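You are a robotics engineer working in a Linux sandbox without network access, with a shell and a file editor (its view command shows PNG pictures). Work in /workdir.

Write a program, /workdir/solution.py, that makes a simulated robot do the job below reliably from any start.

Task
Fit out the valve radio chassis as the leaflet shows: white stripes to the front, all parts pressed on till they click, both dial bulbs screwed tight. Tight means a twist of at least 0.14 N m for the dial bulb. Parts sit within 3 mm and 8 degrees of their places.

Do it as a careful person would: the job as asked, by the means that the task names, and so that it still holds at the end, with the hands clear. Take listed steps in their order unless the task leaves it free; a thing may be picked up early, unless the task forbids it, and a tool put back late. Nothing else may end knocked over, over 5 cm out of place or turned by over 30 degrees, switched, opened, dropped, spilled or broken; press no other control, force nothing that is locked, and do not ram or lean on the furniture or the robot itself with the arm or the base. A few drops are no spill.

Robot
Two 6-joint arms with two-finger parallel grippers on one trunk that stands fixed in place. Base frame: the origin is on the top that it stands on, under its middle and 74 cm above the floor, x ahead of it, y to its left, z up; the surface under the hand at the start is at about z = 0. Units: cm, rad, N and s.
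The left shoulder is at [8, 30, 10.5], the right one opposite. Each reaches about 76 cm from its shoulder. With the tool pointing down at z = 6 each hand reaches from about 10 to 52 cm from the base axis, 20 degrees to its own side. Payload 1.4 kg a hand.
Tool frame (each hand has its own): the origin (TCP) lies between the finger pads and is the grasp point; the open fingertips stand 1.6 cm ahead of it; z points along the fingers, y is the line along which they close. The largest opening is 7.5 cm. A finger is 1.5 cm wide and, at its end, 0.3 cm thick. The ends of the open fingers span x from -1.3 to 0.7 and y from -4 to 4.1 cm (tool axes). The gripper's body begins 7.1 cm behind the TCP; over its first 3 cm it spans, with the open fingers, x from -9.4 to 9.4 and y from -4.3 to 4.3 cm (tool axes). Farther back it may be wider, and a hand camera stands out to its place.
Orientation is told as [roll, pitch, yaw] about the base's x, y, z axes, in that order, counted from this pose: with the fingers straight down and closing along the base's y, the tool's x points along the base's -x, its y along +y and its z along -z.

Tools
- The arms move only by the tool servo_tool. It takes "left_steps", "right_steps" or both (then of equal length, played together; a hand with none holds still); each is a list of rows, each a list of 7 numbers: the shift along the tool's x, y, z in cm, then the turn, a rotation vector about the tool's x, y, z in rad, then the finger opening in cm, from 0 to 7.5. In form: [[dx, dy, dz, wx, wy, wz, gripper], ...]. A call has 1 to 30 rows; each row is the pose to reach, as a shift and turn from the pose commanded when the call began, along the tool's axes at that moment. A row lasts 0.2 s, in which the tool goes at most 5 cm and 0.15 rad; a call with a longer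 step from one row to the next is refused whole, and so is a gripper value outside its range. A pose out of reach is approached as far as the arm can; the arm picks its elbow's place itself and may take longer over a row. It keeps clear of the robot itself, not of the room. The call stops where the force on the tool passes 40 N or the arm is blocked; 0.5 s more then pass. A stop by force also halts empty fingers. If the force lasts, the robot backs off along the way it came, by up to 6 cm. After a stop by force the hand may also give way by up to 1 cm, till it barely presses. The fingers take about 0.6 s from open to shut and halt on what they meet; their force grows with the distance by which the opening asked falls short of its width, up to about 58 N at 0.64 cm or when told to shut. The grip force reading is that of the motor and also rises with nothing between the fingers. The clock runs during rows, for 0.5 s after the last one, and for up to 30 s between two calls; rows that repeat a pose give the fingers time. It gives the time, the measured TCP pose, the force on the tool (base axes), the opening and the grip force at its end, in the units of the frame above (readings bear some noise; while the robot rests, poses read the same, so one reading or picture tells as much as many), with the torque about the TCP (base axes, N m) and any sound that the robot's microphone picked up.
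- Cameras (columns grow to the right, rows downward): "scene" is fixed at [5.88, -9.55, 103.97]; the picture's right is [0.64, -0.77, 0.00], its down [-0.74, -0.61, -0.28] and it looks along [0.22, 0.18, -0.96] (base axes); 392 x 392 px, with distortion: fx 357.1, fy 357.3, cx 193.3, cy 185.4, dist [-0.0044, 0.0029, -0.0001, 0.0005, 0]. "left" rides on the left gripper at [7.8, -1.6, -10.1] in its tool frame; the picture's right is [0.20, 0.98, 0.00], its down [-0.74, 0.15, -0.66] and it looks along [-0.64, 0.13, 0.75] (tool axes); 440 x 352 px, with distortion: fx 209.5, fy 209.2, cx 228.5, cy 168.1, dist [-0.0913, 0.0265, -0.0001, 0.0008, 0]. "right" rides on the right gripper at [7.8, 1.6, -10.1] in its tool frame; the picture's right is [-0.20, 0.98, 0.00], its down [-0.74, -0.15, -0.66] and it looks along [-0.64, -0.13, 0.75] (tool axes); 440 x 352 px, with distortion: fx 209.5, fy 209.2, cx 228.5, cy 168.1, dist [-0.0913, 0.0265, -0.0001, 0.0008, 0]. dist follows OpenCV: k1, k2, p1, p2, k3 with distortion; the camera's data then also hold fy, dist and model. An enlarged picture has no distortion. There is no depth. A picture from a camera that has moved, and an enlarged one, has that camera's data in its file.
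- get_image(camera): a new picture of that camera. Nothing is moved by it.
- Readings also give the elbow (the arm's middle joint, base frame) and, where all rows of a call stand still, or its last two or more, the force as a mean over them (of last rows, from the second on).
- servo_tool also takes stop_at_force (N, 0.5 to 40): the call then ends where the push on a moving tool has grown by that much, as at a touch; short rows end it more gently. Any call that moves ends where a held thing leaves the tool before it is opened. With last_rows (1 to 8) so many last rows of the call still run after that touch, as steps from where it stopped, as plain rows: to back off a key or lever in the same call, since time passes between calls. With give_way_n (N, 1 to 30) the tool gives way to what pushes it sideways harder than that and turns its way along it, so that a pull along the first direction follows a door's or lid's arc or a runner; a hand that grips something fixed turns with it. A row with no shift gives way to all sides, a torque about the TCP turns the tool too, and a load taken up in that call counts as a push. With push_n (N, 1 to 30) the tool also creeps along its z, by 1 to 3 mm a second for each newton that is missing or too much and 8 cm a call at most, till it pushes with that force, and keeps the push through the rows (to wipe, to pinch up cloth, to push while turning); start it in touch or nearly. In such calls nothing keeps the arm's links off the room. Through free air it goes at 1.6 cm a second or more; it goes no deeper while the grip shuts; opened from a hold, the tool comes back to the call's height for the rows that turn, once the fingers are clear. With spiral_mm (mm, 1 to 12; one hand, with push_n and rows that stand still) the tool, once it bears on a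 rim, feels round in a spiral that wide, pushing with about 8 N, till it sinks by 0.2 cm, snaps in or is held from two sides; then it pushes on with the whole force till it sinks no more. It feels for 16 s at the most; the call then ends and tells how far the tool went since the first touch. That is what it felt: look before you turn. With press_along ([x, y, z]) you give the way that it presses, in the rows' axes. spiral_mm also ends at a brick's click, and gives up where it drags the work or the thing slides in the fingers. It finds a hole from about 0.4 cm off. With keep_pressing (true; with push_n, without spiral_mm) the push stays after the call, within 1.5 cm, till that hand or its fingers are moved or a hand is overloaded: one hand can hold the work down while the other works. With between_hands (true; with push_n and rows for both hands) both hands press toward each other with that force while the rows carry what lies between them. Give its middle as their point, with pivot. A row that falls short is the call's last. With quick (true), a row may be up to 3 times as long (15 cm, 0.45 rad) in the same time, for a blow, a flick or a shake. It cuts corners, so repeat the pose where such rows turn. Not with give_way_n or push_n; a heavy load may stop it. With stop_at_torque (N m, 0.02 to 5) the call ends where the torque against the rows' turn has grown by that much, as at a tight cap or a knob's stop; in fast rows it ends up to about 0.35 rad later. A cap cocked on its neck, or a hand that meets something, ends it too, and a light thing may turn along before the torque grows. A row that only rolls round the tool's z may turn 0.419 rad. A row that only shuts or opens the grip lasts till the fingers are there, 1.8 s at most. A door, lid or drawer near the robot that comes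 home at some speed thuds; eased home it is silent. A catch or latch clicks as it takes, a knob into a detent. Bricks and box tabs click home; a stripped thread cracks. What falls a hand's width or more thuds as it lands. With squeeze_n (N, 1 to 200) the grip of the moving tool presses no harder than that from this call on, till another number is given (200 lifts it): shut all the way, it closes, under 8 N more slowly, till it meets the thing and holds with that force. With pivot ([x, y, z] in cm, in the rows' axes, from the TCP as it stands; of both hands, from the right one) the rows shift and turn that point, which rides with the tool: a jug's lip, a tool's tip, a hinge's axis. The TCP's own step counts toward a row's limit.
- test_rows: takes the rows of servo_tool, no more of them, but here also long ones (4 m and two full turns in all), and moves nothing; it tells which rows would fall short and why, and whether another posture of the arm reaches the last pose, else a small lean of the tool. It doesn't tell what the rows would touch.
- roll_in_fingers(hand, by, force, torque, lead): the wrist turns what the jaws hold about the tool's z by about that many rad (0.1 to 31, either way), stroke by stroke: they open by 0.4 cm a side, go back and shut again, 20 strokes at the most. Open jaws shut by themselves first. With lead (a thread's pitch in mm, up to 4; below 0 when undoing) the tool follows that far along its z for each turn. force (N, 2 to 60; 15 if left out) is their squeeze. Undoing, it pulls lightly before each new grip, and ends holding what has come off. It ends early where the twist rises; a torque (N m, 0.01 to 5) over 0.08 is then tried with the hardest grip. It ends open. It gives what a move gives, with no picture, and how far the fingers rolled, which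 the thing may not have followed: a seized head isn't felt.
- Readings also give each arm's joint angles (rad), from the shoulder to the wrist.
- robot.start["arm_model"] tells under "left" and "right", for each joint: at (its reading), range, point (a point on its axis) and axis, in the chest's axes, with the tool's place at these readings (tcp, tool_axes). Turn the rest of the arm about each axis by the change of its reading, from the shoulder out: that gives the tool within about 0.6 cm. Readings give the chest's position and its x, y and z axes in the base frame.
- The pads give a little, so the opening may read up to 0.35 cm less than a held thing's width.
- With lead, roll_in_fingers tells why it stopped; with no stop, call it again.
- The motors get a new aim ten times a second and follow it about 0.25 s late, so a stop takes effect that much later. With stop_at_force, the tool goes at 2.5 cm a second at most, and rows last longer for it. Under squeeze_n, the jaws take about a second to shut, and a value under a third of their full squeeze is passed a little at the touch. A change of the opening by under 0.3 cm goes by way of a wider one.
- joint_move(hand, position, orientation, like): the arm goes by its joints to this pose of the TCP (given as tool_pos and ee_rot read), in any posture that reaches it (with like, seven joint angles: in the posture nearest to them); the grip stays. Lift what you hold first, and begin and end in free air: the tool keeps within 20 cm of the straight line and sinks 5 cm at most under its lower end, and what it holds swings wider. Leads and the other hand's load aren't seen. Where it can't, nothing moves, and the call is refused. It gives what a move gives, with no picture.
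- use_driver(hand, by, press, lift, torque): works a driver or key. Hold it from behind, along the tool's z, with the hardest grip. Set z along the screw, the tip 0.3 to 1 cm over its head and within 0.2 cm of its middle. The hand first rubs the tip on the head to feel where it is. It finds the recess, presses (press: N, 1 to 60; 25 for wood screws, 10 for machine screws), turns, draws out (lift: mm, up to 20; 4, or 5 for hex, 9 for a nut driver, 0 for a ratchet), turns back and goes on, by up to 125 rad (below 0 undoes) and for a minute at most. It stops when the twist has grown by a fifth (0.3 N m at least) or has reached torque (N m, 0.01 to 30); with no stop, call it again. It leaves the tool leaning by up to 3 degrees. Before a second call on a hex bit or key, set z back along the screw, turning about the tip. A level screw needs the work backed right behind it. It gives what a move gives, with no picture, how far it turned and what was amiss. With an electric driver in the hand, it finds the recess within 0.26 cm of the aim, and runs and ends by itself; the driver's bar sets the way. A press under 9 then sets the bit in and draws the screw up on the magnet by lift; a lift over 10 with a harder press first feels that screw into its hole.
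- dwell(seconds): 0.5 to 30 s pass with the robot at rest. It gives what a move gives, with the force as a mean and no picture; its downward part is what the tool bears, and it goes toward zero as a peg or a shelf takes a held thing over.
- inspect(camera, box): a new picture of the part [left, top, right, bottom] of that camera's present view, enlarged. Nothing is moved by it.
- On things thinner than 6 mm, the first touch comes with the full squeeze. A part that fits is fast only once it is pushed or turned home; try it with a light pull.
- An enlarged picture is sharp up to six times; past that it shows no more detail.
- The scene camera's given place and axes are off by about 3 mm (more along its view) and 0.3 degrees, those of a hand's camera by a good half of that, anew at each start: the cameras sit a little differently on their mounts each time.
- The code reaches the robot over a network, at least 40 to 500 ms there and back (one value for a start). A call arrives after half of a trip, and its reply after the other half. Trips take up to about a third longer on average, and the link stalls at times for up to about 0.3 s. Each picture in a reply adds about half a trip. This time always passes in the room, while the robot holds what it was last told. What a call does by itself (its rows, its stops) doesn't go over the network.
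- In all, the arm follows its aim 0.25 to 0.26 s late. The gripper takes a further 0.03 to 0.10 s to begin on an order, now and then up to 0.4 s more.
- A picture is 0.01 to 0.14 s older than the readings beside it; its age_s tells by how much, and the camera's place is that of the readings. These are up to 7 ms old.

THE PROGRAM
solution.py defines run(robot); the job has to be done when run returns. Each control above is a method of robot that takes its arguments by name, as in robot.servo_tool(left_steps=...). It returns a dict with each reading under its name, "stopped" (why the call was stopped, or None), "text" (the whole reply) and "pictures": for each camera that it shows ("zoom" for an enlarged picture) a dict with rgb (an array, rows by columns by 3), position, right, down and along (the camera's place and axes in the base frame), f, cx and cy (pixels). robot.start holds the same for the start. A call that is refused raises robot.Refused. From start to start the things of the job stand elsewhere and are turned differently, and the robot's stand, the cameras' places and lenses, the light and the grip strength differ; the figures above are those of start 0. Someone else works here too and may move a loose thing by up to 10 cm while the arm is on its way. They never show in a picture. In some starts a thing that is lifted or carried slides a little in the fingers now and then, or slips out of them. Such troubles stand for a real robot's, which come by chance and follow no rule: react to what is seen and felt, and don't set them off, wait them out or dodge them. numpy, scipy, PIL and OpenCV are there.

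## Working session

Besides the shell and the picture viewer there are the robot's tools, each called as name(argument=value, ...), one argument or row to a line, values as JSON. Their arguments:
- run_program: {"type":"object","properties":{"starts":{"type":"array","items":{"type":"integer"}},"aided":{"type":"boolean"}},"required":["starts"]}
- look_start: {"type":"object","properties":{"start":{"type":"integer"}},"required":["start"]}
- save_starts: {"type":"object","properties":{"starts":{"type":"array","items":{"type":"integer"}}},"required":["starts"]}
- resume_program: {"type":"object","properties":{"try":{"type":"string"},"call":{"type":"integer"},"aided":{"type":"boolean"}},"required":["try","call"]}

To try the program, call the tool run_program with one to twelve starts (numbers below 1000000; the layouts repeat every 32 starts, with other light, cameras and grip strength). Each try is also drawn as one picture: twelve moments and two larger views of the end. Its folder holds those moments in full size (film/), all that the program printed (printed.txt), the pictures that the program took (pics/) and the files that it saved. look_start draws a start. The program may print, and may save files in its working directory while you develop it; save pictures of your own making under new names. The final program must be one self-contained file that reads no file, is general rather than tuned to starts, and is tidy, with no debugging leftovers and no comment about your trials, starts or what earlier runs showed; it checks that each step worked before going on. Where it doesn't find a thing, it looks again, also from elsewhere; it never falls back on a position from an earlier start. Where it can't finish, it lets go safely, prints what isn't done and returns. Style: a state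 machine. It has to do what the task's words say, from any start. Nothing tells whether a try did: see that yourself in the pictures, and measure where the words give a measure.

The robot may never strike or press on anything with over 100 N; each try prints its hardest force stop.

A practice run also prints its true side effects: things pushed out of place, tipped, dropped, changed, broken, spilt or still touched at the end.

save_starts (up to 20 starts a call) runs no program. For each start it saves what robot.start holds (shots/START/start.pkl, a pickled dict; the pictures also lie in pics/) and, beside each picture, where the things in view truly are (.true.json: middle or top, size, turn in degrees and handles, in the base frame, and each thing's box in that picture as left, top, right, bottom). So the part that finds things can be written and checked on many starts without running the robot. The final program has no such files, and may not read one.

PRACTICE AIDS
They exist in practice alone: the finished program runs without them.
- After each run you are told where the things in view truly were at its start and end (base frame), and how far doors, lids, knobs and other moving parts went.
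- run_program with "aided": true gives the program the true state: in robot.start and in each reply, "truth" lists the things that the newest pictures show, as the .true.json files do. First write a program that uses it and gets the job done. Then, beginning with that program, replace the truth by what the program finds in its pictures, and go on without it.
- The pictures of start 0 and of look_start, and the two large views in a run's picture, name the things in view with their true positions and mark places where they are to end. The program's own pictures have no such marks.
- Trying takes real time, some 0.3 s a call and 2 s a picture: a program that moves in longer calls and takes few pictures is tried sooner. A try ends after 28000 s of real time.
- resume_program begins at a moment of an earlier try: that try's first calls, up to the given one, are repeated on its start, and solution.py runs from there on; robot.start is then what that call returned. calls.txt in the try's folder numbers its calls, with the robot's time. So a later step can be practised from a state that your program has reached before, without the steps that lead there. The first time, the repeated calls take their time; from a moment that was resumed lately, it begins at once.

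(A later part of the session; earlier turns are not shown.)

```bash
cd /workdir && cat src/c_models.py
```

```text
# ---------------------------------------------------------------- the kit
PLATE, BAKELITE, CHARCOAL, WHITE, BLACK = (135, 138, 130), (70, 45, 36), (48, 46, 42), (230, 225, 215), (14, 12, 10)
FORMER, METAL, BRASS, VALVE_BASE = (150, 95, 50), (185, 185, 178), (190, 150, 50), (40, 37, 35)
ORANGE, PAPER, RUST = (232, 122, 55), (232, 220, 198), (125, 68, 35)
PINS = ((0.98, 0), (0, 0.8), (0, -0.8), (-0.65, 0))
BOARD_TOP, DECK, SOCKET_TOP, HOLDER_TOP = 2.0, 4.22, 5.92, 5.82
BACK_ROW, MIDDLE_ROW, FRONT_ROW = 7.2, 0.4, -7.3


def block_at(low, high):
    """A box as the arm's planning knows it: pose, half sizes and whether it is round."""
    low, high = np.array(low, float), np.array(high, float)
    return pose(p=(low + high) / 2), (high - low) / 2, False


def post_at(x, y, radius, bottom, top):
    return pose(p=(x, y, (bottom + top) / 2)), np.array([radius, radius, (top - bottom) / 2]), True


def placed(bulk, T):
    return [(T @ P, half, is_round) for P, half, is_round in bulk]


def chassis_model():
    s, bulk = Shape(), [block_at((-10.5, -16.5, 0), (10.5, 16.5, DECK)), block_at((4.9, -16.0, 0), (10.0, -10.0, 8.85))]
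    s.box((-10.37, -16.4, 0), (10.37, 16.4, DECK), None, 0.25, foot=False)
    s.box((5.04, -15.83, DECK), (9.76, -10.15, 8.77), CHARCOAL, 0.5, foot=False)
    labels = [(4.35, 13.5, (200, 200, 195)), (4.35, 7.2, (62, 85, 135)), (4.35, 1.0, (62, 85, 135)), (4.35, -5.6, (70, 70, 66)),
              (-2.45, 14.0, (70, 130, 80)), (-2.45, 8.4, (180, 70, 62)), (-2.45, 2.8, (200, 160, 55)),
              (-2.45, -2.8, (180, 70, 62)), (-2.45, -8.4, (115, 75, 135)), (-2.45, -14.0, (175, 135, 70)),
              (-9.25, 14.0, (205, 115, 70)), (-9.25, -14.0, (220, 205, 160))]
    for x, y, colour in labels:
        s.label(x, y, DECK, 0.9, 1.4, colour, PLATE, 1.5)
    sockets = [(BACK_ROW, 13.5, False), (BACK_ROW, -5.6, False)] + [(MIDDLE_ROW, 14 - 5.6 * k, k % 2 == 0) for k in range(6)]
    for x, y, ringed in sockets:
        r, z = 1.74 if ringed else 1.89, SOCKET_TOP
        if ringed:
            s.lathe(x, y, [(1.95, DECK, None, None), (1.95, 5.07, None, None)], 0.5)
        s.lathe(x, y, [(r, 5.07 if ringed else DECK, BAKELITE, False), (r, z, BAKELITE, False)])
        for dx, dy in PINS:
            s.disc(x + dx, y + dy, z, 0.29, BLACK, BAKELITE, 0.5)
        s.patch([(x - r, y - 0.17, z), (x - 1.09, y - 0.17, z), (x - 1.09, y + 0.17, z), (x - r, y + 0.17, z)],
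                WHITE, BAKELITE, sides=(0, 1, 2))
        bulk.append(post_at(x, y, 1.9, DECK, z))
    for y in (7.2, 1.0):
        s.lathe(BACK_ROW, y, [(1.69, DECK, CHARCOAL, False), (1.69, SOCKET_TOP, CHARCOAL, False)])
        s.disc(BACK_ROW, y, SOCKET_TOP, 0.55, BLACK, CHARCOAL, 0.5)
        bulk.append(post_at(BACK_ROW, y, 1.7, DECK, SOCKET_TOP))
    for side in (1, -1):
        low, high = (FRONT_ROW - 1.0, 14 * side - 1.8, DECK), (FRONT_ROW + 1.0, 14 * side + 1.8, SOCKET_TOP)
        s.box(low, high, CHARCOAL)
        for dy in (0.95, -0.95):
            s.disc(FRONT_ROW, 14 * side + dy, SOCKET_TOP, 0.32, BLACK, CHARCOAL, 0.5)
        s.lathe(FRONT_ROW, 9.6 * side, [(0.81, DECK, None, None), (0.81, HOLDER_TOP, None, True)])
        s.disc(FRONT_ROW, 9.6 * side, HOLDER_TOP, 0.54, None, None)
        bulk += [block_at(low, high), post_at(FRONT_ROW, 9.6 * side, 0.8, DECK, HOLDER_TOP)]
    for y in (4.9, 0, -4.9):
        s.lathe(FRONT_ROW, y, [(0.28, 4.7, BRASS, None), (0.28, 5.6, BRASS, False)], sides=16)
        bulk += [post_at(FRONT_ROW, y, 0.3, DECK, 5.7), post_at(FRONT_ROW, y, 0.7, DECK, 4.6)]
    return s.done(), bulk


CHASSIS, CHASSIS_BULK = chassis_model()


class Furniture:
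    """Something that stands by the chassis, about at `usual`. `top` is the half size and height of a flat top."""

    def __init__(self, name, shape, bulk, usual, top=None):
        self.name, self.shape, self.bulk, self.usual, self.top = name, shape.done(), bulk, pose(p=usual), top


def add_ground(s, length, width, z, colour):
    """Spots just inside the edge of an oblong top, and on the mat just outside it."""
    edge = circle(32) / np.abs(circle(32)).max(1, keepdims=True)
    s.tint(edge * (length - 0.6, width - 0.6, 0) + z * EZ, EZ, colour)
    s.tint(edge * (length + 1.0, width + 1.0, 0), EZ, MAT)


def plank(name, usual, holes):
    s = Shape()
    s.box((-15.88, -6.62, 0), (15.88, 6.62, BOARD_TOP - 0.04), WOOD)
    for x, y, radius in holes:
        s.disc(x, y, BOARD_TOP, radius, CHARCOAL, WOOD)
    add_ground(s, 15.9, 6.7, BOARD_TOP, WOOD)
    return Furniture(name, s, [block_at((-16, -6.7, 0), (16, 6.7, BOARD_TOP))], usual, (16, 6.7, BOARD_TOP))


def tray(usual):
    s, a, b, z = Shape(), 8.0, 6.5, 2.5
    s.patch([(a, 0.8 - b, z), (a, b - 0.8, z), (a - 0.8, b, z), (0.8 - a, b, z), (-a, b - 0.8, z), (-a, 0.8 - b, z),
             (0.8 - a, -b, z), (a - 0.8, -b, z)], ORANGE, MAT)
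    s.bodies.append(box_planes((-a, -b, 0), (a, b, z)))
    add_ground(s, a, b, z, ORANGE)
    walls = [block_at((-a, y - 0.3, 0), (a, y + 0.3, z)) for y in (0.3 - b, b - 0.3)]
    return Furniture("tray", s, walls + [block_at((x - 0.3, -b, 0), (x + 0.3, b, z)) for x in (0.3 - a, a - 0.3)], usual)


def speaker_basket(usual):
    s = Shape()
    s.lathe(0, 0, [(4.6, 0, RUST, False), (4.6, 0.25, RUST, False), (2.13, 2.6, RUST, None), (2.13, 4.13, RUST, True)])
    s.lid(1.5, 4.13, RUST)
    s.tint(4.2 * circle(12) + 0.5 * EZ, EZ, RUST)
    s.tint(5.3 * circle(12), EZ, MAT)
    return Furniture("speaker basket", s, [post_at(0, 0, r, 0, z) for r, z in ((4.6, 1.0), (3.7, 2.0), (2.6, 4.2))], usual)


def leaflet(usual):
    s, lean = Shape(), pose(rot_y(0.525))
    s.patch(apply(lean, [(0, 21.1, 0.5), (0, -21.1, 0.5), (0, -21.1, 30.6), (0, 21.1, 30.6)]), PAPER, None)
    s.bodies += [box_planes((0.05, -21.1, 0), (0.5, 21.1, 30.6)) @ inv(lean), box_planes((1.0, -21.1, 0), (15, 21.1, 0.5))]
    rim = [(0, y, 1.0) for y in range(-20, 21, 4)] + [(0, y, z) for y in (-20.6, 20.6) for z in range(2, 20, 3)]
    s.tint(apply(lean, rim), -lean[:3, 0], PAPER)
    s.tint([(-0.6, y, 0) for y in range(-20, 21, 4)] + [(x, y, 0) for y in (-22, 22) for x in range(0, 12, 2)], EZ, MAT)
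    return Furniture("leaflet", s, placed([block_at((-0.05, -21.2, 0), (13, 21.2, 30.8))], lean), usual)


BOARD = plank("board", (5.0, -25.6, 0), [(12.8, 3.5, 1.15), (12.8, -3.5, 1.15), (6.4, 3.5, 1.15)])
RACK = plank("rack", (0, 26.0, 0), [(12.8, -3.5, 0.5), (6.4, -3.5, 0.5)])
FURNITURE = [leaflet((23.5, 0, 0)), leaflet((23.9, -61.0, 0)), BOARD, RACK, tray((-1.5, -42.5, 0)), speaker_basket((14.6, -42.6, 0))]
SLOTS = np.array([(6.4 * k, y, BOARD_TOP) for k in range(-2, 3) for y in (3.5, -3.5)])


# ---------------------------------------------------------------- the parts
# A part's origin is the middle of its body's underside; z runs up its axis and -x through its stripe.
AZIMUTHS = 24
LYING = rot_y(np.pi / 2)


class Kind:
    """A kind of part: how it looks, how it may lie, and where it may be held."""

    def __init__(self, name, shape, colour, middle, profile, tail, heights, backs, turns=AZIMUTHS, entry=None, stripe=None):
        self.name, self.shape, self.colour, self.middle = name, shape.done(), colour, np.array([0, 0, middle])
        self.radius, self.top, self.tail = max(r for r, _ in profile), profile[-1][1], tail
        self.heights, self.backs, self.turns, self.entry = heights, backs, turns, entry or tail
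        self.stripe = None if stripe is None else np.array([(*stripe, *WHITE)], float)
        self.bulk = [post_at(0, 0, r, low, high) for (r, high), low in zip(profile, [-tail] + [z for _, z in profile])]
        levels = np.linspace(self.radius - tail, self.top - self.radius, 4)
        self.balls = np.array([(0, 0, z, self.radius) for z in levels])
        self.widths = np.full(2, 2 * self.radius)
        self.lying = pose(LYING, self.radius * EZ)
        self.stands = True

    def rests(self):
        """The ways it comes to rest on a level, each turned every way that looks different, its middle over the origin."""
        turns = pose(rot_z(np.arange(AZIMUTHS) * 2 * np.pi / AZIMUTHS))
        upright = turns[:AZIMUTHS // 2 if self.turns == 2 else 1]
        ways = [turns @ self.lying] + ([upright @ pose(p=self.tail * EZ)] if self.stands else [])
        return [shifted(T, -apply(T, self.middle)[..., 0, :] * (1, 1, 0)) for T in ways]


def add_pins(s, places, radius, length):
    for x, y in places:
        s.lathe(x, y, [(radius - 0.08, -length, None, False), (radius, 0.15 - length, None, None), (radius, 0, None, None)], sides=16)


def valve(name, colour, glass, height):
    s = Shape()
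    s.lathe(0, 0, [(1.525, 0, VALVE_BASE, False), (1.525, 2.15, VALVE_BASE, True)])
    s.lathe(0, 0, [(r, z, colour, False if k else None) for k, (r, z) in enumerate(glass)])
    s.patch([(-1.55, 0.18, 0.07), (-1.55, -0.18, 0.07), (-1.55, -0.18, 2.05), (-1.55, 0.18, 2.05)], WHITE, VALVE_BASE, 2.0)
    add_pins(s, PINS, 0.16, 1.5)
    radii, levels = np.array(glass).T
    s.band(1.525, [1.0], VALVE_BASE)
    for z in (4.0, 6.0, 7.5):
        s.band(np.interp(z, levels, radii), [z], colour or (115, 112, 98))
    s.lid(0.7, levels[-1] - 0.2, colour or (115, 112, 98))
    profile = [(1.1, 0), (1.6, 3.0), (radii.max(), levels[-1] - 1.0), (1.35, levels[-1])]
    return Kind(name, s, colour or VALVE_BASE, 6.0 if colour else 1.0, profile, 1.5, [height], [0, 0.5], 1, stripe=(-1.55, 0, 1.0, -1, 0, 0))


def coil(name, colour):
    s = Shape()
    s.lathe(0, 0, [(1.48, 0, FORMER, True), (1.48, 1.45, colour, None), (1.55, 1.5, colour, True), (1.55, 3.95, colour, True),
                   (1.48, 4.0, FORMER, None), (1.48, 4.5, FORMER, False), (1.38, 4.58, FORMER, False)])
    s.disc(0, 0, 4.6, 1.33, colour, FORMER)
    s.patch([(-1.42, -0.165, 4.62), (-0.47, -0.165, 4.62), (-0.47, 0.165, 4.62), (-1.42, 0.165, 4.62)], WHITE, colour, 2.0, (0, 1, 2))
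    add_pins(s, PINS, 0.16, 1.5)
    s.band(1.55, [2.0, 3.4], colour)
    s.band(1.48, [0.6], FORMER)
    s.lid(0.8, 4.6, colour)
    return Kind(name, s, colour, 3.0, [(1.1, 0), (1.55, 4.6)], 1.5, [3.2], [0, 0.5], 1, stripe=(-0.95, 0, 4.62, 0, 0, 1))


def capacitor(name, colour):
    s = Shape()
    s.lathe(0, 0, [(1.39, 0, None, True), (1.39, 0.47, None, None), (1.5, 0.52, METAL, True), (1.5, 1.4, colour, True),
                   (1.5, 6.0, METAL, True), (1.5, 6.65, None, False), (1.35, 6.8, None, True)])
    add_pins(s, [(0, 0)], 0.4, 1.5)
    s.band(1.5, [1.9, 3.7, 5.5], colour)
    s.band(1.5, [0.9], METAL)
    s.band(0.4, [-0.8], METAL)
    kind = Kind(name, s, colour, 3.7, [(0.4, 0), (1.5, 6.8)], 1.5, [4.2, 5.4], [0, 0.5])
    kind.stands = False
    return kind


def can(name):
    s = Shape()
    s.lathe(0, 0, [(2.2, 0, None, False), (2.2, 7.0, None, True), (2.02, 7.2, None, True)])
    s.lid(0.7, 7.2, WHITE)
    s.lid(1.8, 7.2, WHITE)
    s.band(2.2, [5.5], (150, 145, 130))
    return Kind(name, s, WHITE, 7.2, [(2.2, 7.2)], 0, [6.3], [0, 0.5], entry=6.3)


def knob(name, colour, radius):
    s = Shape()
    s.lathe(0, 0, [(radius, 0, colour, False), (radius, 1.8, colour, False), (radius - 0.1, 1.9, colour, True)])
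    s.band(radius, [0.9], colour)
    s.lid(0.7 * radius, 1.9, colour)
    kind = Kind(name, s, colour, 1.2, [(radius, 1.9)], 0, [1.0], [0.9, 1.15], entry=0.7)
    kind.balls = np.c_[(radius - 0.8) * circle(6) + 0.95 * EZ, np.full(6, 0.95)]
    return kind


def bulb(name, colour):
    s = Shape()
    s.lathe(0, 0, [(0.46, -0.9, None, False), (0.46, 0, None, None)], sides=16)
    s.lathe(0, 0, [(0.45, 0, None, False), (0.75, 0.45, None, False), (0.75, 1.6, None, False), (0.55, 2.08, None, False),
                   (0.2, 2.3, None, False)])
    s.band(0.75, [1.2], colour)
    s.lid(0.4, 2.15, colour)
    s.band(0.46, [-0.5], BRASS)
    kind = Kind(name, s, colour, 1.2, [(0.46, 0), (0.75, 2.3)], 0.9, [1.3], [0.8, 1.0, 1.2])
    kind.stands = False
    return kind


def block(name, colour):
    s = Shape()
    s.box((-0.67, -1.56, 0), (0.67, 1.56, 1.9), colour)
    add_pins(s, [(0, 0.95), (0, -0.95)], 0.18, 1.45)
    s.tint([(0, y, z) for y in (0.95, -0.95) for z in (-0.6, -1.1)], EX, METAL)
    s.tint([(0, y, z) for y in (0.95, -0.95) for z in (-0.6, -1.1)], -EX, METAL)
    for side in (1, -1):
        s.tint([(0.7 * side, y, z) for y in (-1.1, 0, 1.1) for z in (0.45, 1.45)], side * EX, colour)
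        s.tint([(0, 1.6 * side, z) for z in (0.5, 1.4)], side * EY, colour)
        s.tint([(0, y, 0.95 + 0.95 * side) for y in (-0.4, 0.4)], side * EZ, colour)
    kind = Kind(name, s, colour, 0.95, [(1.8, 1.9)], 1.4, [0.8, 1.0], [0.95, 1.15, 1.35, 1.55], 2)
    kind.bulk = [block_at((-0.8, -1.6, 0), (0.8, 1.6, 1.9)), block_at((-0.2, -1.16, -1.4), (0.2, 1.16, 0))]
    kind.balls = np.array([(0, y, z, r) for y in (-0.96, 0.96) for z, r in ((0.95, 1.05), (-1.1, 0.3))])
    kind.widths, kind.lying, kind.stands = np.array([3.2, 1.6]), pose(LYING, 0.72 * EZ), False
    return kind


STRAIGHT_GLASS = ((1.44, 2.15), (1.70, 3.2), (1.70, 7.55), (1.14, 8.62), (0.37, 9.0))
RED_VALVE = valve("red valve", (165, 45, 38), STRAIGHT_GLASS, 6.8)
GOLD_VALVE = valve("gold valve", (175, 130, 55), STRAIGHT_GLASS, 6.8)
BLACK_VALVE = valve("black valve", (52, 49, 46), ((1.41, 2.15), (1.45, 3.2), (2.1, 6.65), (2.06, 7.7), (1.43, 8.97), (0.43, 9.4)), 7.4)
CLEAR_VALVE = valve("clear valve", None, ((1.4, 2.15), (1.5, 3.25), (2.05, 6.0), (1.95, 6.8), (1.36, 8.26), (1.34, 9.15), (0.5, 9.9)), 6.6)
GREEN_COIL, YELLOW_COIL = coil("green coil", (65, 140, 65)), coil("yellow coil", (225, 180, 45))
PURPLE_COIL, CAPACITOR = coil("purple coil", (125, 68, 145)), capacitor("capacitor", (65, 95, 160))
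BROWN_KNOB, BLACK_KNOB = knob("brown knob", (72, 46, 36), 1.28), knob("black knob", (50, 48, 45), 1.88)
ORANGE_BLOCK, CREAM_BLOCK = block("orange block", ORANGE), block("cream block", (240, 230, 190))
CAN, BULB = can("screening can"), bulb("dial bulb", (218, 202, 160))

# The leaflet's steps: each part's kind and where its origin goes on the chassis. Low parts come before tall neighbours.
STEPS = [[(BULB, (FRONT_ROW, 9.6, 6.0)), (BULB, (FRONT_ROW, -9.6, 6.0)),
          (ORANGE_BLOCK, (FRONT_ROW, 14.0, SOCKET_TOP)), (CREAM_BLOCK, (FRONT_ROW, -14.0, SOCKET_TOP)),
          (BROWN_KNOB, (FRONT_ROW, 4.9, 5.15)), (BROWN_KNOB, (FRONT_ROW, -4.9, 5.15)), (BLACK_KNOB, (FRONT_ROW, 0, 5.15))],
         [(CAPACITOR, (BACK_ROW, 1.0, SOCKET_TOP)), (CAPACITOR, (BACK_ROW, 7.2, SOCKET_TOP)),
          (PURPLE_COIL, (MIDDLE_ROW, -8.4, SOCKET_TOP)), (YELLOW_COIL, (MIDDLE_ROW, 2.8, SOCKET_TOP)),
          (GREEN_COIL, (MIDDLE_ROW, 14.0, SOCKET_TOP)),
          (BLACK_VALVE, (BACK_ROW, -5.6, SOCKET_TOP)), (CLEAR_VALVE, (BACK_ROW, 13.5, SOCKET_TOP))],
         [(CAN, (MIDDLE_ROW, -8.4, DECK)), (CAN, (MIDDLE_ROW, 2.8, DECK)), (CAN, (MIDDLE_ROW, 14.0, DECK)),
          (GOLD_VALVE, (MIDDLE_ROW, -14.0, SOCKET_TOP)), (RED_VALVE, (MIDDLE_ROW, -2.8, SOCKET_TOP)),
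          (RED_VALVE, (MIDDLE_ROW, 8.4, SOCKET_TOP))]]
KIT = [kind for step in STEPS for kind, _ in step]
IN_SLOTS = {RED_VALVE: RACK, GOLD_VALVE: RACK, BLACK_VALVE: RACK, CAN: RACK, CLEAR_VALVE: RACK, BULB: BOARD}
```

```bash
cd /workdir && cat src/d_arm.py src/e_paths.py
```

```text
# ---------------------------------------------------------------- keeping clear of things
class Room:
    """Boxes and cylinders over the table, to be kept clear of."""

    def __init__(self, bulk):
        self.poses = np.array([T for T, _, _ in bulk], np.float32)
        self.halves = np.array([half for _, half, _ in bulk], np.float32)
        self.round = np.array([is_round for _, _, is_round in bulk])
        self.extent = (np.abs(self.poses[:, :3, :3]) @ self.halves[:, :, None])[:, :, 0]

    def clearance(self, balls, most=3.0):
        """For balls (x, y, z, radius) of any leading shape: the room around each, up to so much."""
        flat = balls.reshape(-1, 4).astype(np.float32).T.copy()
        gaps = np.minimum(flat[2] - flat[3], most)
        reach = flat[3] + most
        low, high = flat[:3] - reach, flat[:3] + reach
        starts, ends = self.poses[:, :3, 3] - self.extent, self.poses[:, :3, 3] + self.extent
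        for k in np.flatnonzero((starts < high.max(1, initial=-999)).all(1) & (ends > low.min(1, initial=999)).all(1)):
            near = np.flatnonzero(((starts[k, :, None] < high) & (ends[k, :, None] > low)).all(0))
            out = np.abs(self.poses[k, :3, :3].T @ (flat[:3, near] - self.poses[k, :3, 3:]))
            if self.round[k]:
                out = np.array([np.hypot(out[0], out[1]), out[2]]) - self.halves[k, 1:, None]
            else:
                out -= self.halves[k, :, None]
            distance = np.linalg.norm(np.maximum(out, 0), axis=0) + np.minimum(out.max(0), 0)
            gaps[near] = np.minimum(gaps[near], distance - flat[3, near])
        return gaps.reshape(balls.shape[:-1])


def finger_balls():
    """One finger as balls; y counts outwards from its inner face."""
    balls = []
    for z, radius, count in ((1.42, 0.2, 3), (0.75, 0.32, 3), (-0.15, 0.48, 3), (-1.25, 0.68, 3), (-2.6, 0.95, 3)):
        for x in np.linspace(0.6 - 0.8 * radius, z - 2.15 + 1.2 * radius, count):
            balls.append((x, radius, z, radius))
    return np.array(balls + [(x, 1.3, -5.0, 1.6) for x in (-0.4, -3.0, -5.6, -8.3)])


FINGER_BALLS = finger_balls()
TIP_BALLS = 18
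BODY_BALLS = np.array([(x, y, -7.5, 2.0) for x in (-0.9, -4.4, -7.9) for y in (-3.3, 0, 3.3)]
                      + [(-4.4, 0, -11.5, 3.6), (-7.8, 0, -10, 2.6), (-4.4, 0, -16.6, 4.5)])
CAMERA_BALLS = np.array([(8.4, 1.7, -10.7, 2.2), (5.2, 1.1, -11.2, 1.3), (2.2, 0.6, -11.4, 1.3)])
CAMERA_MOUNT = {"left": pose(rot((-0.599, -0.488, 1.303)), (7.758, -1.606, -9.998)),
                "right": pose(rot((-0.515, -0.633, 1.690)), (7.762, 1.607, -10.069))}
FIELD = np.linspace(-1.4, 1.4, 57)
NO_LOAD = np.zeros((0, 4))


def moved_balls(T, balls):
    centres = apply(T, balls[..., :3])
    return np.concatenate([centres, np.broadcast_to(balls[..., 3:], centres.shape[:-1] + (1,))], -1)


def dense(path, step=0.03):
    """A path of joint angles with no joint going farther than so much from point to point."""
    path = np.asarray(path)
    counts = np.maximum(np.ceil(np.abs(np.diff(path[:, :6], axis=0)).max(1) / step), 1).astype(int)
    return np.vstack([a + (b - a) * np.arange(n)[:, None] / n for a, b, n in zip(path, path[1:], counts)] + [path[-1]])


def gripper_solids(opening):
    """What the gripper hides from its own camera, with a little to spare."""
    corners = np.array([(0.75, -0.12, 1.75), (-0.7, -0.12, 1.75), (0.75, 0.5, 1.75), (-0.7, 0.5, 1.75),
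                        (0.85, -0.05, -5.6), (0.85, 3.0, -5.6), (-7.9, -0.05, -5.6), (-7.9, 3.0, -5.6)])
    fingers = [hull_planes((corners + (0, opening / 2, 0)) * (1, side, 1)) for side in (1, -1)]
    return Solids(fingers + [box_planes((-9.6, -6.5, -16), (1.0, 6.5, -5.5))])


# ---------------------------------------------------------------- one arm
STIFFNESS = np.array([80.0, 80.0, 80.0, 10.0, 10.0, 10.0])
FRICTION = np.array([5.0, 10.0, 9.0, 8.0, 7.0, 8.0]) * 1e-3
# How far the hand may truly lie from its readings: joint zeros, sag of the joints, the stand, the camera's mount, the rest.
ERROR_SIZES = np.r_[0.015, 0.025, 0.03, 0.04, 0.035, 0.035, 0.001, 0.025, 0.025, 0.04, 0.02, 0.005,
                    0.8, 0.8, 0.4, 0.01, 0.01, 0.02, [0.12] * 3, [0.004] * 3, [0.045] * 3, [0.002] * 3]
ZEROS, SAG, STAND, MOUNT, REST = (slice(k, k + 6) for k in range(0, 30, 6))


class Arm:
    """Moves one arm, and learns from its camera where its hand truly is."""

    def __init__(self, robot, side):
        self.robot, self.side = robot, side
        self.errors, self.doubt = np.zeros(30), np.diag(ERROR_SIZES ** 2)
        self.read(robot.start)
        self.aim, self.aim_known = self.joints.copy(), False
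        self.opening, self.last_look = 7.5, self.joints
        self.lens, self.gain = View(robot.start["pictures"][side]), np.ones(3, np.float32)
        self.fixed_balls = np.vstack([BODY_BALLS, CAMERA_BALLS * (1, -1 if side == "left" else 1, 1, 1)])
        self.field = self.free_field()
        q = np.random.default_rng(0).uniform((-2.3, -1.2, 0.3, 0.4, -0.9, -1.9), (2.3, 1.0, 2.7, 1.48, 0.9, 1.9), (14000, 6))
        T = forward(side, q)
        self.lookouts = q[(np.abs(T[:, 2, 3] - 24) < 9) & (T[:, 2, 2] < -0.6) & (T[:, 0, 3] > 0)]

    def read(self, reply):
        q = joints_from_reading(self.side, reply[self.side + "_joint angles"])
        weights = np.repeat([100.0, 1500.0], 3)
        gap = difference(pose_from_reading(self.side, reply), forward(self.side, q)) * weights
        rows = np.vstack([jacobian(self.side, q) * weights[:, None], 2000 * np.eye(6)])
        self.joints = q + np.linalg.lstsq(rows, np.r_[gap, np.zeros(6)], rcond=None)[0]
        self.width = reply[self.side + "_gripper_width"]
        self.force = np.array(reply.get(self.side + "_mean force", reply[self.side + "_force"]))
        self.reply = reply
        return reply

    # where the hand is
    def weight_levers(self, q):
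        T, points, axes = arm_chain(self.side, q)
        middle = T[..., None, :3, 3] - 12 * T[..., None, :3, 2] - 4 * T[..., None, :3, 0]
        return (np.cross(middle - points, -EZ) * axes).sum(-1) / 30

    def joint_errors(self, q):
        return self.errors[ZEROS] + self.errors[SAG] * self.weight_levers(q)

    def ends(self):
        base, stand, mount, rest = pose(p=ARM_BASE[self.side]), self.errors[STAND], self.errors[MOUNT], self.errors[REST]
        return nudged(base, stand) @ inv(base), nudged(np.eye(4), mount + rest)

    def hand(self, q=None):
        q = self.joints if q is None else q
        before, after = self.ends()
        return before @ forward(self.side, q + self.joint_errors(q)) @ after

    def solve(self, T):
        """The readings at which the hand truly has these poses, and how far they are inside its reach."""
        before, after = self.ends()
        true, margin = inverse(self.side, inv(before) @ T @ inv(after))
        q = true - self.joint_errors(true - self.joint_errors(true))
        return q, np.minimum(margin, np.minimum(q - JOINT_LOW, JOINT_HIGH - q).min(-1))

    def sensitivity(self, point):
        """How the errors shift and turn the hand, told about a point in the room."""
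        T, J = self.hand(), jacobian(self.side, self.joints, point)
        own = lever(point - T[:3, 3]) @ np.kron(np.eye(2), T[:3, :3])
        return np.hstack([J, J * self.weight_levers(self.joints), lever(point - ARM_BASE[self.side]), own, own])

    def uncertainty(self, point):
        G = self.sensitivity(point)
        return G @ self.doubt @ G.T

    def learn(self, fit, T, own=np.zeros((6, 6))):
        """Takes in that a thing at T, give or take its own covariance, was seen as the fit tells. Gives its likeliest pose."""
        G = -self.sensitivity(T[:3, 3])
        before = G @ self.doubt @ G.T + own
        weight, step = np.linalg.inv(before), difference(fit.T, T)
        gain = self.doubt @ G.T @ weight
        self.errors = self.errors + gain @ step
        self.doubt = self.doubt - gain @ (before - np.linalg.inv(weight + fit.information)) @ gain.T
        return nudged(T, own @ weight @ step)

    def stand_fast(self):
        """Puts the stand back where it is meant to be on the table; tells how that moves what was seen from it."""
        x, y, _, _, _, yaw = self.errors[STAND]
        level = np.isin(np.arange(30), STAND.start + np.array([0, 1, 5]))
        self.errors = self.errors * ~level
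        return pose(p=ARM_BASE[self.side]) @ inv(pose(rot_z(yaw), ARM_BASE[self.side] + (x, y, 0)))

    def forget_locals(self):
        kept = np.ones(30)
        kept[REST] = 0.9 * np.exp(-np.abs(self.joints - self.last_look).sum() / 0.5)
        fresh = (1 - kept ** 2) * ERROR_SIZES ** 2
        fresh[STAND] += np.array([0.015, 0.015, 0, 0, 0, 0.0003]) ** 2
        self.errors, self.doubt = self.errors * kept, self.doubt * np.outer(kept, kept) + np.diag(fresh)
        self.last_look = self.joints

    # pictures
    def look(self, points=None, size=None):
        """A picture, enlarged on some points with so much around them if they are given."""
        self.forget_locals()
        if points is None:
            picture = self.robot.get_image(camera=self.side)["pictures"][self.side]
        else:
            pixels, depth = self.aimed(self.lens).project(np.atleast_2d(points))
            rim = size * self.lens.focal[0] / np.maximum(depth, 3.0)[:, None]
            low, high, whole = (pixels - rim).min(0), (pixels + rim).max(0), self.lens.size
            span = whole * np.clip(((high - low) / whole).max(), 0.17, 0.99)
            corner = np.clip((low + high - span) / 2, 0, whole - span - 1)
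            picture = self.robot.inspect(camera=self.side, box=[int(v) for v in (*corner, *(corner + span))])["pictures"]["zoom"]
        return self.aimed(View(picture))

    def aimed(self, view):
        T = self.hand()
        view.camera, view.blockers, view.gain = T @ CAMERA_MOUNT[self.side], gripper_solids(self.width).at(T), self.gain
        return view

    def sight(self, q, points, near):
        """How well the camera would show each point from each posture, from 0 to 1."""
        cameras = self.hand(q) @ CAMERA_MOUNT[self.side]
        local = apply(inv(cameras), points)
        distance = np.linalg.norm(local, axis=-1)
        cells = np.rint((local[..., :2] / np.maximum(local[..., 2:], 0.1) + FIELD[-1]) / (FIELD[1] - FIELD[0]))
        cells = np.clip(cells, 0, len(FIELD) - 1).astype(int)
        steepness = (cameras[:, None, 2, 3] - points[:, 2]) / distance
        return self.field[cells[..., 1], cells[..., 0]] * np.minimum(near / distance, 1) ** 2 * np.clip((steepness - 0.4) / 0.35, 0, 1)

    def free_field(self):
        """The directions in which the camera sees past the open fingers."""
        view = self.aimed(self.lens)
        points = apply(view.camera, 30 * np.stack(np.broadcast_arrays(FIELD, FIELD[:, None], 1.0), -1).reshape(-1, 3))
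        return cv2.erode(view.shows(points, 10).reshape(len(FIELD), -1).astype(np.float32), np.ones((3, 3)))

    # room taken up
    def balls(self, q, opening, load=NO_LOAD, T=None):
        """The hand, what it holds and the arm as balls; the fingertips come first."""
        T = self.hand(q) if T is None else T
        finger = FINGER_BALLS + np.multiply.outer(np.divide(opening, 2), [0, 1, 0, 0])[..., None, :]
        fingers = np.stack([finger, finger * (1, -1, 1, 1)], -2).reshape(finger.shape[:-2] + (-1, 4))
        _, points, axes = arm_chain(self.side, q)
        links = [points[..., 4, :] - 4.0 * axes[..., 4, :], points[..., 3, :]]
        links += [points[..., 3, :] + s * (points[..., 2, :] - points[..., 3, :]) for s in (0.25, 0.5, 0.75, 1.0)]
        links = np.stack(links, -2)
        links = np.concatenate([links, np.full(links.shape[:-1] + (1,), 5.0)], -1)
        return np.concatenate([moved_balls(T, fingers), moved_balls(T, np.vstack([self.fixed_balls, load])), links], -2)

    def clearance(self, room, q, opening, load=NO_LOAD, T=None):
        balls = self.balls(q, opening, load, T)
        gaps = room.clearance(balls)
        points, hand = arm_chain(self.side, q)[1], balls[..., :-4, :]
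        for a, b, radius in ((0, 1, 5.0), (1, 2, 4.0)):
            start, span = points[..., a:a + 1, :], points[..., b:b + 1, :] - points[..., a:a + 1, :]
            share = np.clip(((hand[..., :3] - start) * span).sum(-1) / (span * span).sum(-1), 0, 1)
            distance = np.linalg.norm(hand[..., :3] - start - share[..., None] * span, axis=-1)
            gaps[..., :-4] = np.minimum(gaps[..., :-4], distance - hand[..., 3] - radius)
        return gaps

    def bulk(self):
        """This arm as something for the other one to keep clear of."""
        points = arm_chain(self.side, self.joints)[1]
        upper = [np.r_[points[1] + s * (points[2] - points[1]), 5.0] for s in (0, 0.25, 0.5, 0.75)]
        balls = np.vstack([self.balls(self.joints, self.opening)[2 * len(FINGER_BALLS) - 8:], upper, np.r_[self.hand()[:3, 3], 4.0]])
        return [post_at(x, y, r + 2, z - r - 2, z + r + 2) for x, y, z, r in balls] + [post_at(*points[0, :2], 7.0, 0, 12)]

    # moving
    def play(self, aims, opening=None, **options):
        """Sends joint aims as rows; tells why they were stopped, if they were."""
        self.opening = self.opening if opening is None else float(np.clip(opening, 0, 7.5))
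        aims = np.clip(np.atleast_2d(aims), JOINT_LOW + 0.002, JOINT_HIGH - 0.002)
        for first in range(0, len(aims), 30):
            steps = inv(forward(self.side, self.aim)) @ forward(self.side, aims[first:first + 30])
            rows = np.c_[steps[:, :3, 3], rotvec(steps[:, :3, :3]), np.full(len(steps), self.opening)]
            self.aim = aims[first:first + 30][-1]
            reply = self.read(self.robot.servo_tool(**{self.side + "_steps": rows.tolist()}, **options))
            if reply["stopped"]:
                self.aim, self.aim_known = self.joints.copy(), False
                return reply["stopped"]
        return None

    def follow(self, path, speed=1.0, opening=None, rest=0, **options):
        """Goes from the present aim through the joint aims of a path, starting and ending gently."""
        path = np.vstack([self.aim, np.clip(path, JOINT_LOW + 0.002, JOINT_HIGH - 0.002)])
        path = dense(np.c_[path, np.r_[np.ravel(speed)[0], np.broadcast_to(speed, len(path) - 1)]])
        path, speed = path[:, :6], path[1:, 6]
        T = forward(self.side, path)
        shifts = np.linalg.norm(np.diff(T[:, :3, 3], axis=0), axis=1)
        turns = np.linalg.norm(rotvec(T[1:, :3, :3] @ np.swapaxes(T[:-1, :3, :3], 1, 2)), axis=1)
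        lengths = np.max([shifts / 4.7, turns / 0.14, np.abs(np.diff(path, axis=0)).max(1) / 0.2], axis=0) / speed
        marks = np.r_[0, np.cumsum(lengths + 1e-9)]
        count = int(np.ceil(marks[-1] + min(marks[-1], 2.0)))
        pace = np.minimum(np.minimum(np.arange(1, count + 1), np.arange(count, 0, -1)) / 3, 1.0)
        pace = pace if marks[-1] <= pace.sum() else np.ones(count)
        times = np.cumsum(pace) / pace.sum() * marks[-1]
        aims = np.array([np.interp(times, marks, column) for column in path.T]).T
        return self.play(np.vstack([aims] + [aims[-1]] * rest), opening, **options)

    def renew_aim(self):
        """In free air: makes the robot's aim and the one reckoned with here the same again."""
        q = np.clip(self.joints, JOINT_LOW + 0.03, JOINT_HIGH - 0.03)
        T = forward(self.side, q)
        angles = Rotation.from_matrix(T[:3, :3] @ TOOL_DOWN).as_euler("xyz")
        try:
            self.read(self.robot.joint_move(hand=self.side, position=T[:3, 3].tolist(), orientation=angles.tolist()))
        except self.robot.Refused:
            return
        self.aim, self.aim_known = q, True

    def miss(self, q, point):
        """How far a point that rides with the hand, and the hand's turn, are from where they would be at q."""
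        gap = jacobian(self.side, self.joints, point) @ (q - self.joints)
        return np.linalg.norm(gap[:3]), np.linalg.norm(gap[3:])

    def settle(self, T, point=None, within=0.1, tries=4):
        """Works off what friction leaves between the hand and a pose close by."""
        q = self.solve(T)[0]
        point = T[:3, 3] if point is None else point
        for _ in range(tries):
            shift, turn = self.miss(q, point)
            if shift < within and turn < 0.2 * within:
                return True
            lead = np.clip(self.aim - self.joints - 0.3 * (q - self.joints), -3 * FRICTION, 3 * FRICTION)
            if self.follow([q + np.where(np.abs(q - self.joints) > 2 * FRICTION, 0.8 * FRICTION * np.sign(q - self.joints), lead)], 0.6):
                return False
        return self.miss(q, point)[0] < 2 * within

    def push_aim(self, q, point, force):
        """The aim at which the soft joints, held at q, push with this force at this point."""
        return q + jacobian(self.side, q, point)[:3].T @ force / 100 / STIFFNESS


# ---------------------------------------------------------------- ways through the room
TRAVEL_GAP, TRAVEL_HEIGHT = 1.5, 6.0
JOINT_COSTS = np.array([1.0, 1.0, 0.8, 0.6, 0.6, 0.4])


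def ladder(arm, q, pivot):
    """Joint angles that raise a point of the hand step by step, the hand leaning out as little as its wrist allows."""
    T = arm.hand(q)
    point = apply(T, pivot)
    out = np.array([np.cos(q[0]), np.sin(q[0]), 0])
    leans, shifts = (g.ravel() for g in np.meshgrid(np.arange(0, 1.3, 0.03), [0, 1.5, 4, 8, -1.5, -4, -8]))
    leaning = pose(rot(np.outer(leans, np.cross(out, EZ))), point + np.outer(shifts, out)) @ shifted(T, -point)
    rungs = [q]
    for height in np.arange(1.0, 25.0, 1.5):
        options, margins = arm.solve(shifted(leaning, height * EZ))
        costs = np.where((margins > 0.02) & (np.abs(options - rungs[-1]).max(1) < 0.6), leans + 0.15 * np.abs(shifts), np.inf)
        if np.isinf(costs.min()):
            break
        rungs.append(options[np.argmin(costs)])
    return np.array(rungs)


def route(arm, room, goal, opening, load=NO_LOAD):
    """A clear path of joint angles from where the arm is to a goal, with a speed for each point; None if there is none."""
    def gaps(path):
        return arm.clearance(room, path, opening, load).min(-1)

    def lowest(path):
        balls = arm.balls(path, opening, load)
        return (balls[..., 2] - balls[..., 3]).min(-1)

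    held = moved_balls(arm.hand(), load)
    pivot = load[np.argmin(held[:, 2]), :3] if len(load) else np.zeros(3)
    up, down = ladder(arm, arm.joints, pivot), ladder(arm, goal, pivot)
    rng = np.random.default_rng(0)
    for extra in (0, 60, 200):
        shares = rng.uniform(-0.1, 1.1, (extra + 12, 6))
        shares[:12] = np.repeat(np.linspace(0, 1, 4), 3)[:, None]
        vias = arm.joints + shares * (goal - arm.joints)
        vias[:, 1:4] = np.tile([(-0.3, 1.7, 0.9), (-0.5, 1.5, 1.2), (0.1, 1.2, 0.9)], (len(vias) // 3 + 1, 1))[:len(vias)]
        vias[12:] = np.clip(vias[12:] + rng.normal(0, 0.35, (extra, 6)), JOINT_LOW + 0.1, JOINT_HIGH - 0.1)
        nodes = np.vstack([up, down, vias])
        room_at, height = gaps(nodes), lowest(nodes)
        lengths = np.linalg.norm((nodes[:, None] - nodes) * JOINT_COSTS, axis=2)
        tools = forward(arm.side, nodes)[:, :3, 3]
        short = (np.linalg.norm(tools[:, None] - tools, axis=2) < 6) & (lengths < 0.3)
        wanted = TRAVEL_GAP if extra < 200 else 0.5
        free = (room_at >= wanted) & (height >= TRAVEL_HEIGHT)
        needs = np.where(short, np.minimum(np.minimum.outer(room_at, room_at) - 0.1, wanted), wanted)
        usable = np.outer(free, free) | (short & (needs > 0))
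        for first, count in ((0, len(up)), (len(up), len(down))):
            k = np.arange(first, first + count - 1)
            needs[k, k + 1] = needs[k + 1, k] = min(room_at[first] - 0.15, 0.15)
            usable[k, k + 1] = usable[k + 1, k] = True
        lengths = np.where(usable, lengths + 0.01 + 0.3 * lengths * np.exp(-np.minimum.outer(room_at, room_at)), 0)
        checked = set()
        for _ in range(80):
            cost, previous = dijkstra(lengths, indices=len(up), return_predecessors=True)
            if np.isinf(cost[0]):
                break
            way = [0]
            while way[-1] != len(up):
                way.append(previous[way[-1]])
            for a, b in zip(way, way[1:]):
                if (a, b) not in checked:
                    between = dense(nodes[[a, b]])
                    if gaps(between).min() < needs[a, b] or (not short[a, b] and free[a] and lowest(between).min() < TRAVEL_HEIGHT - 1):
                        lengths[a, b] = lengths[b, a] = 0
                        break
                    checked.add((a, b))
            else:
                path = dense(nodes[way])[1:]
                return path, np.clip(gaps(path) / 2.5, 0.25, 1.0)
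    return None
```

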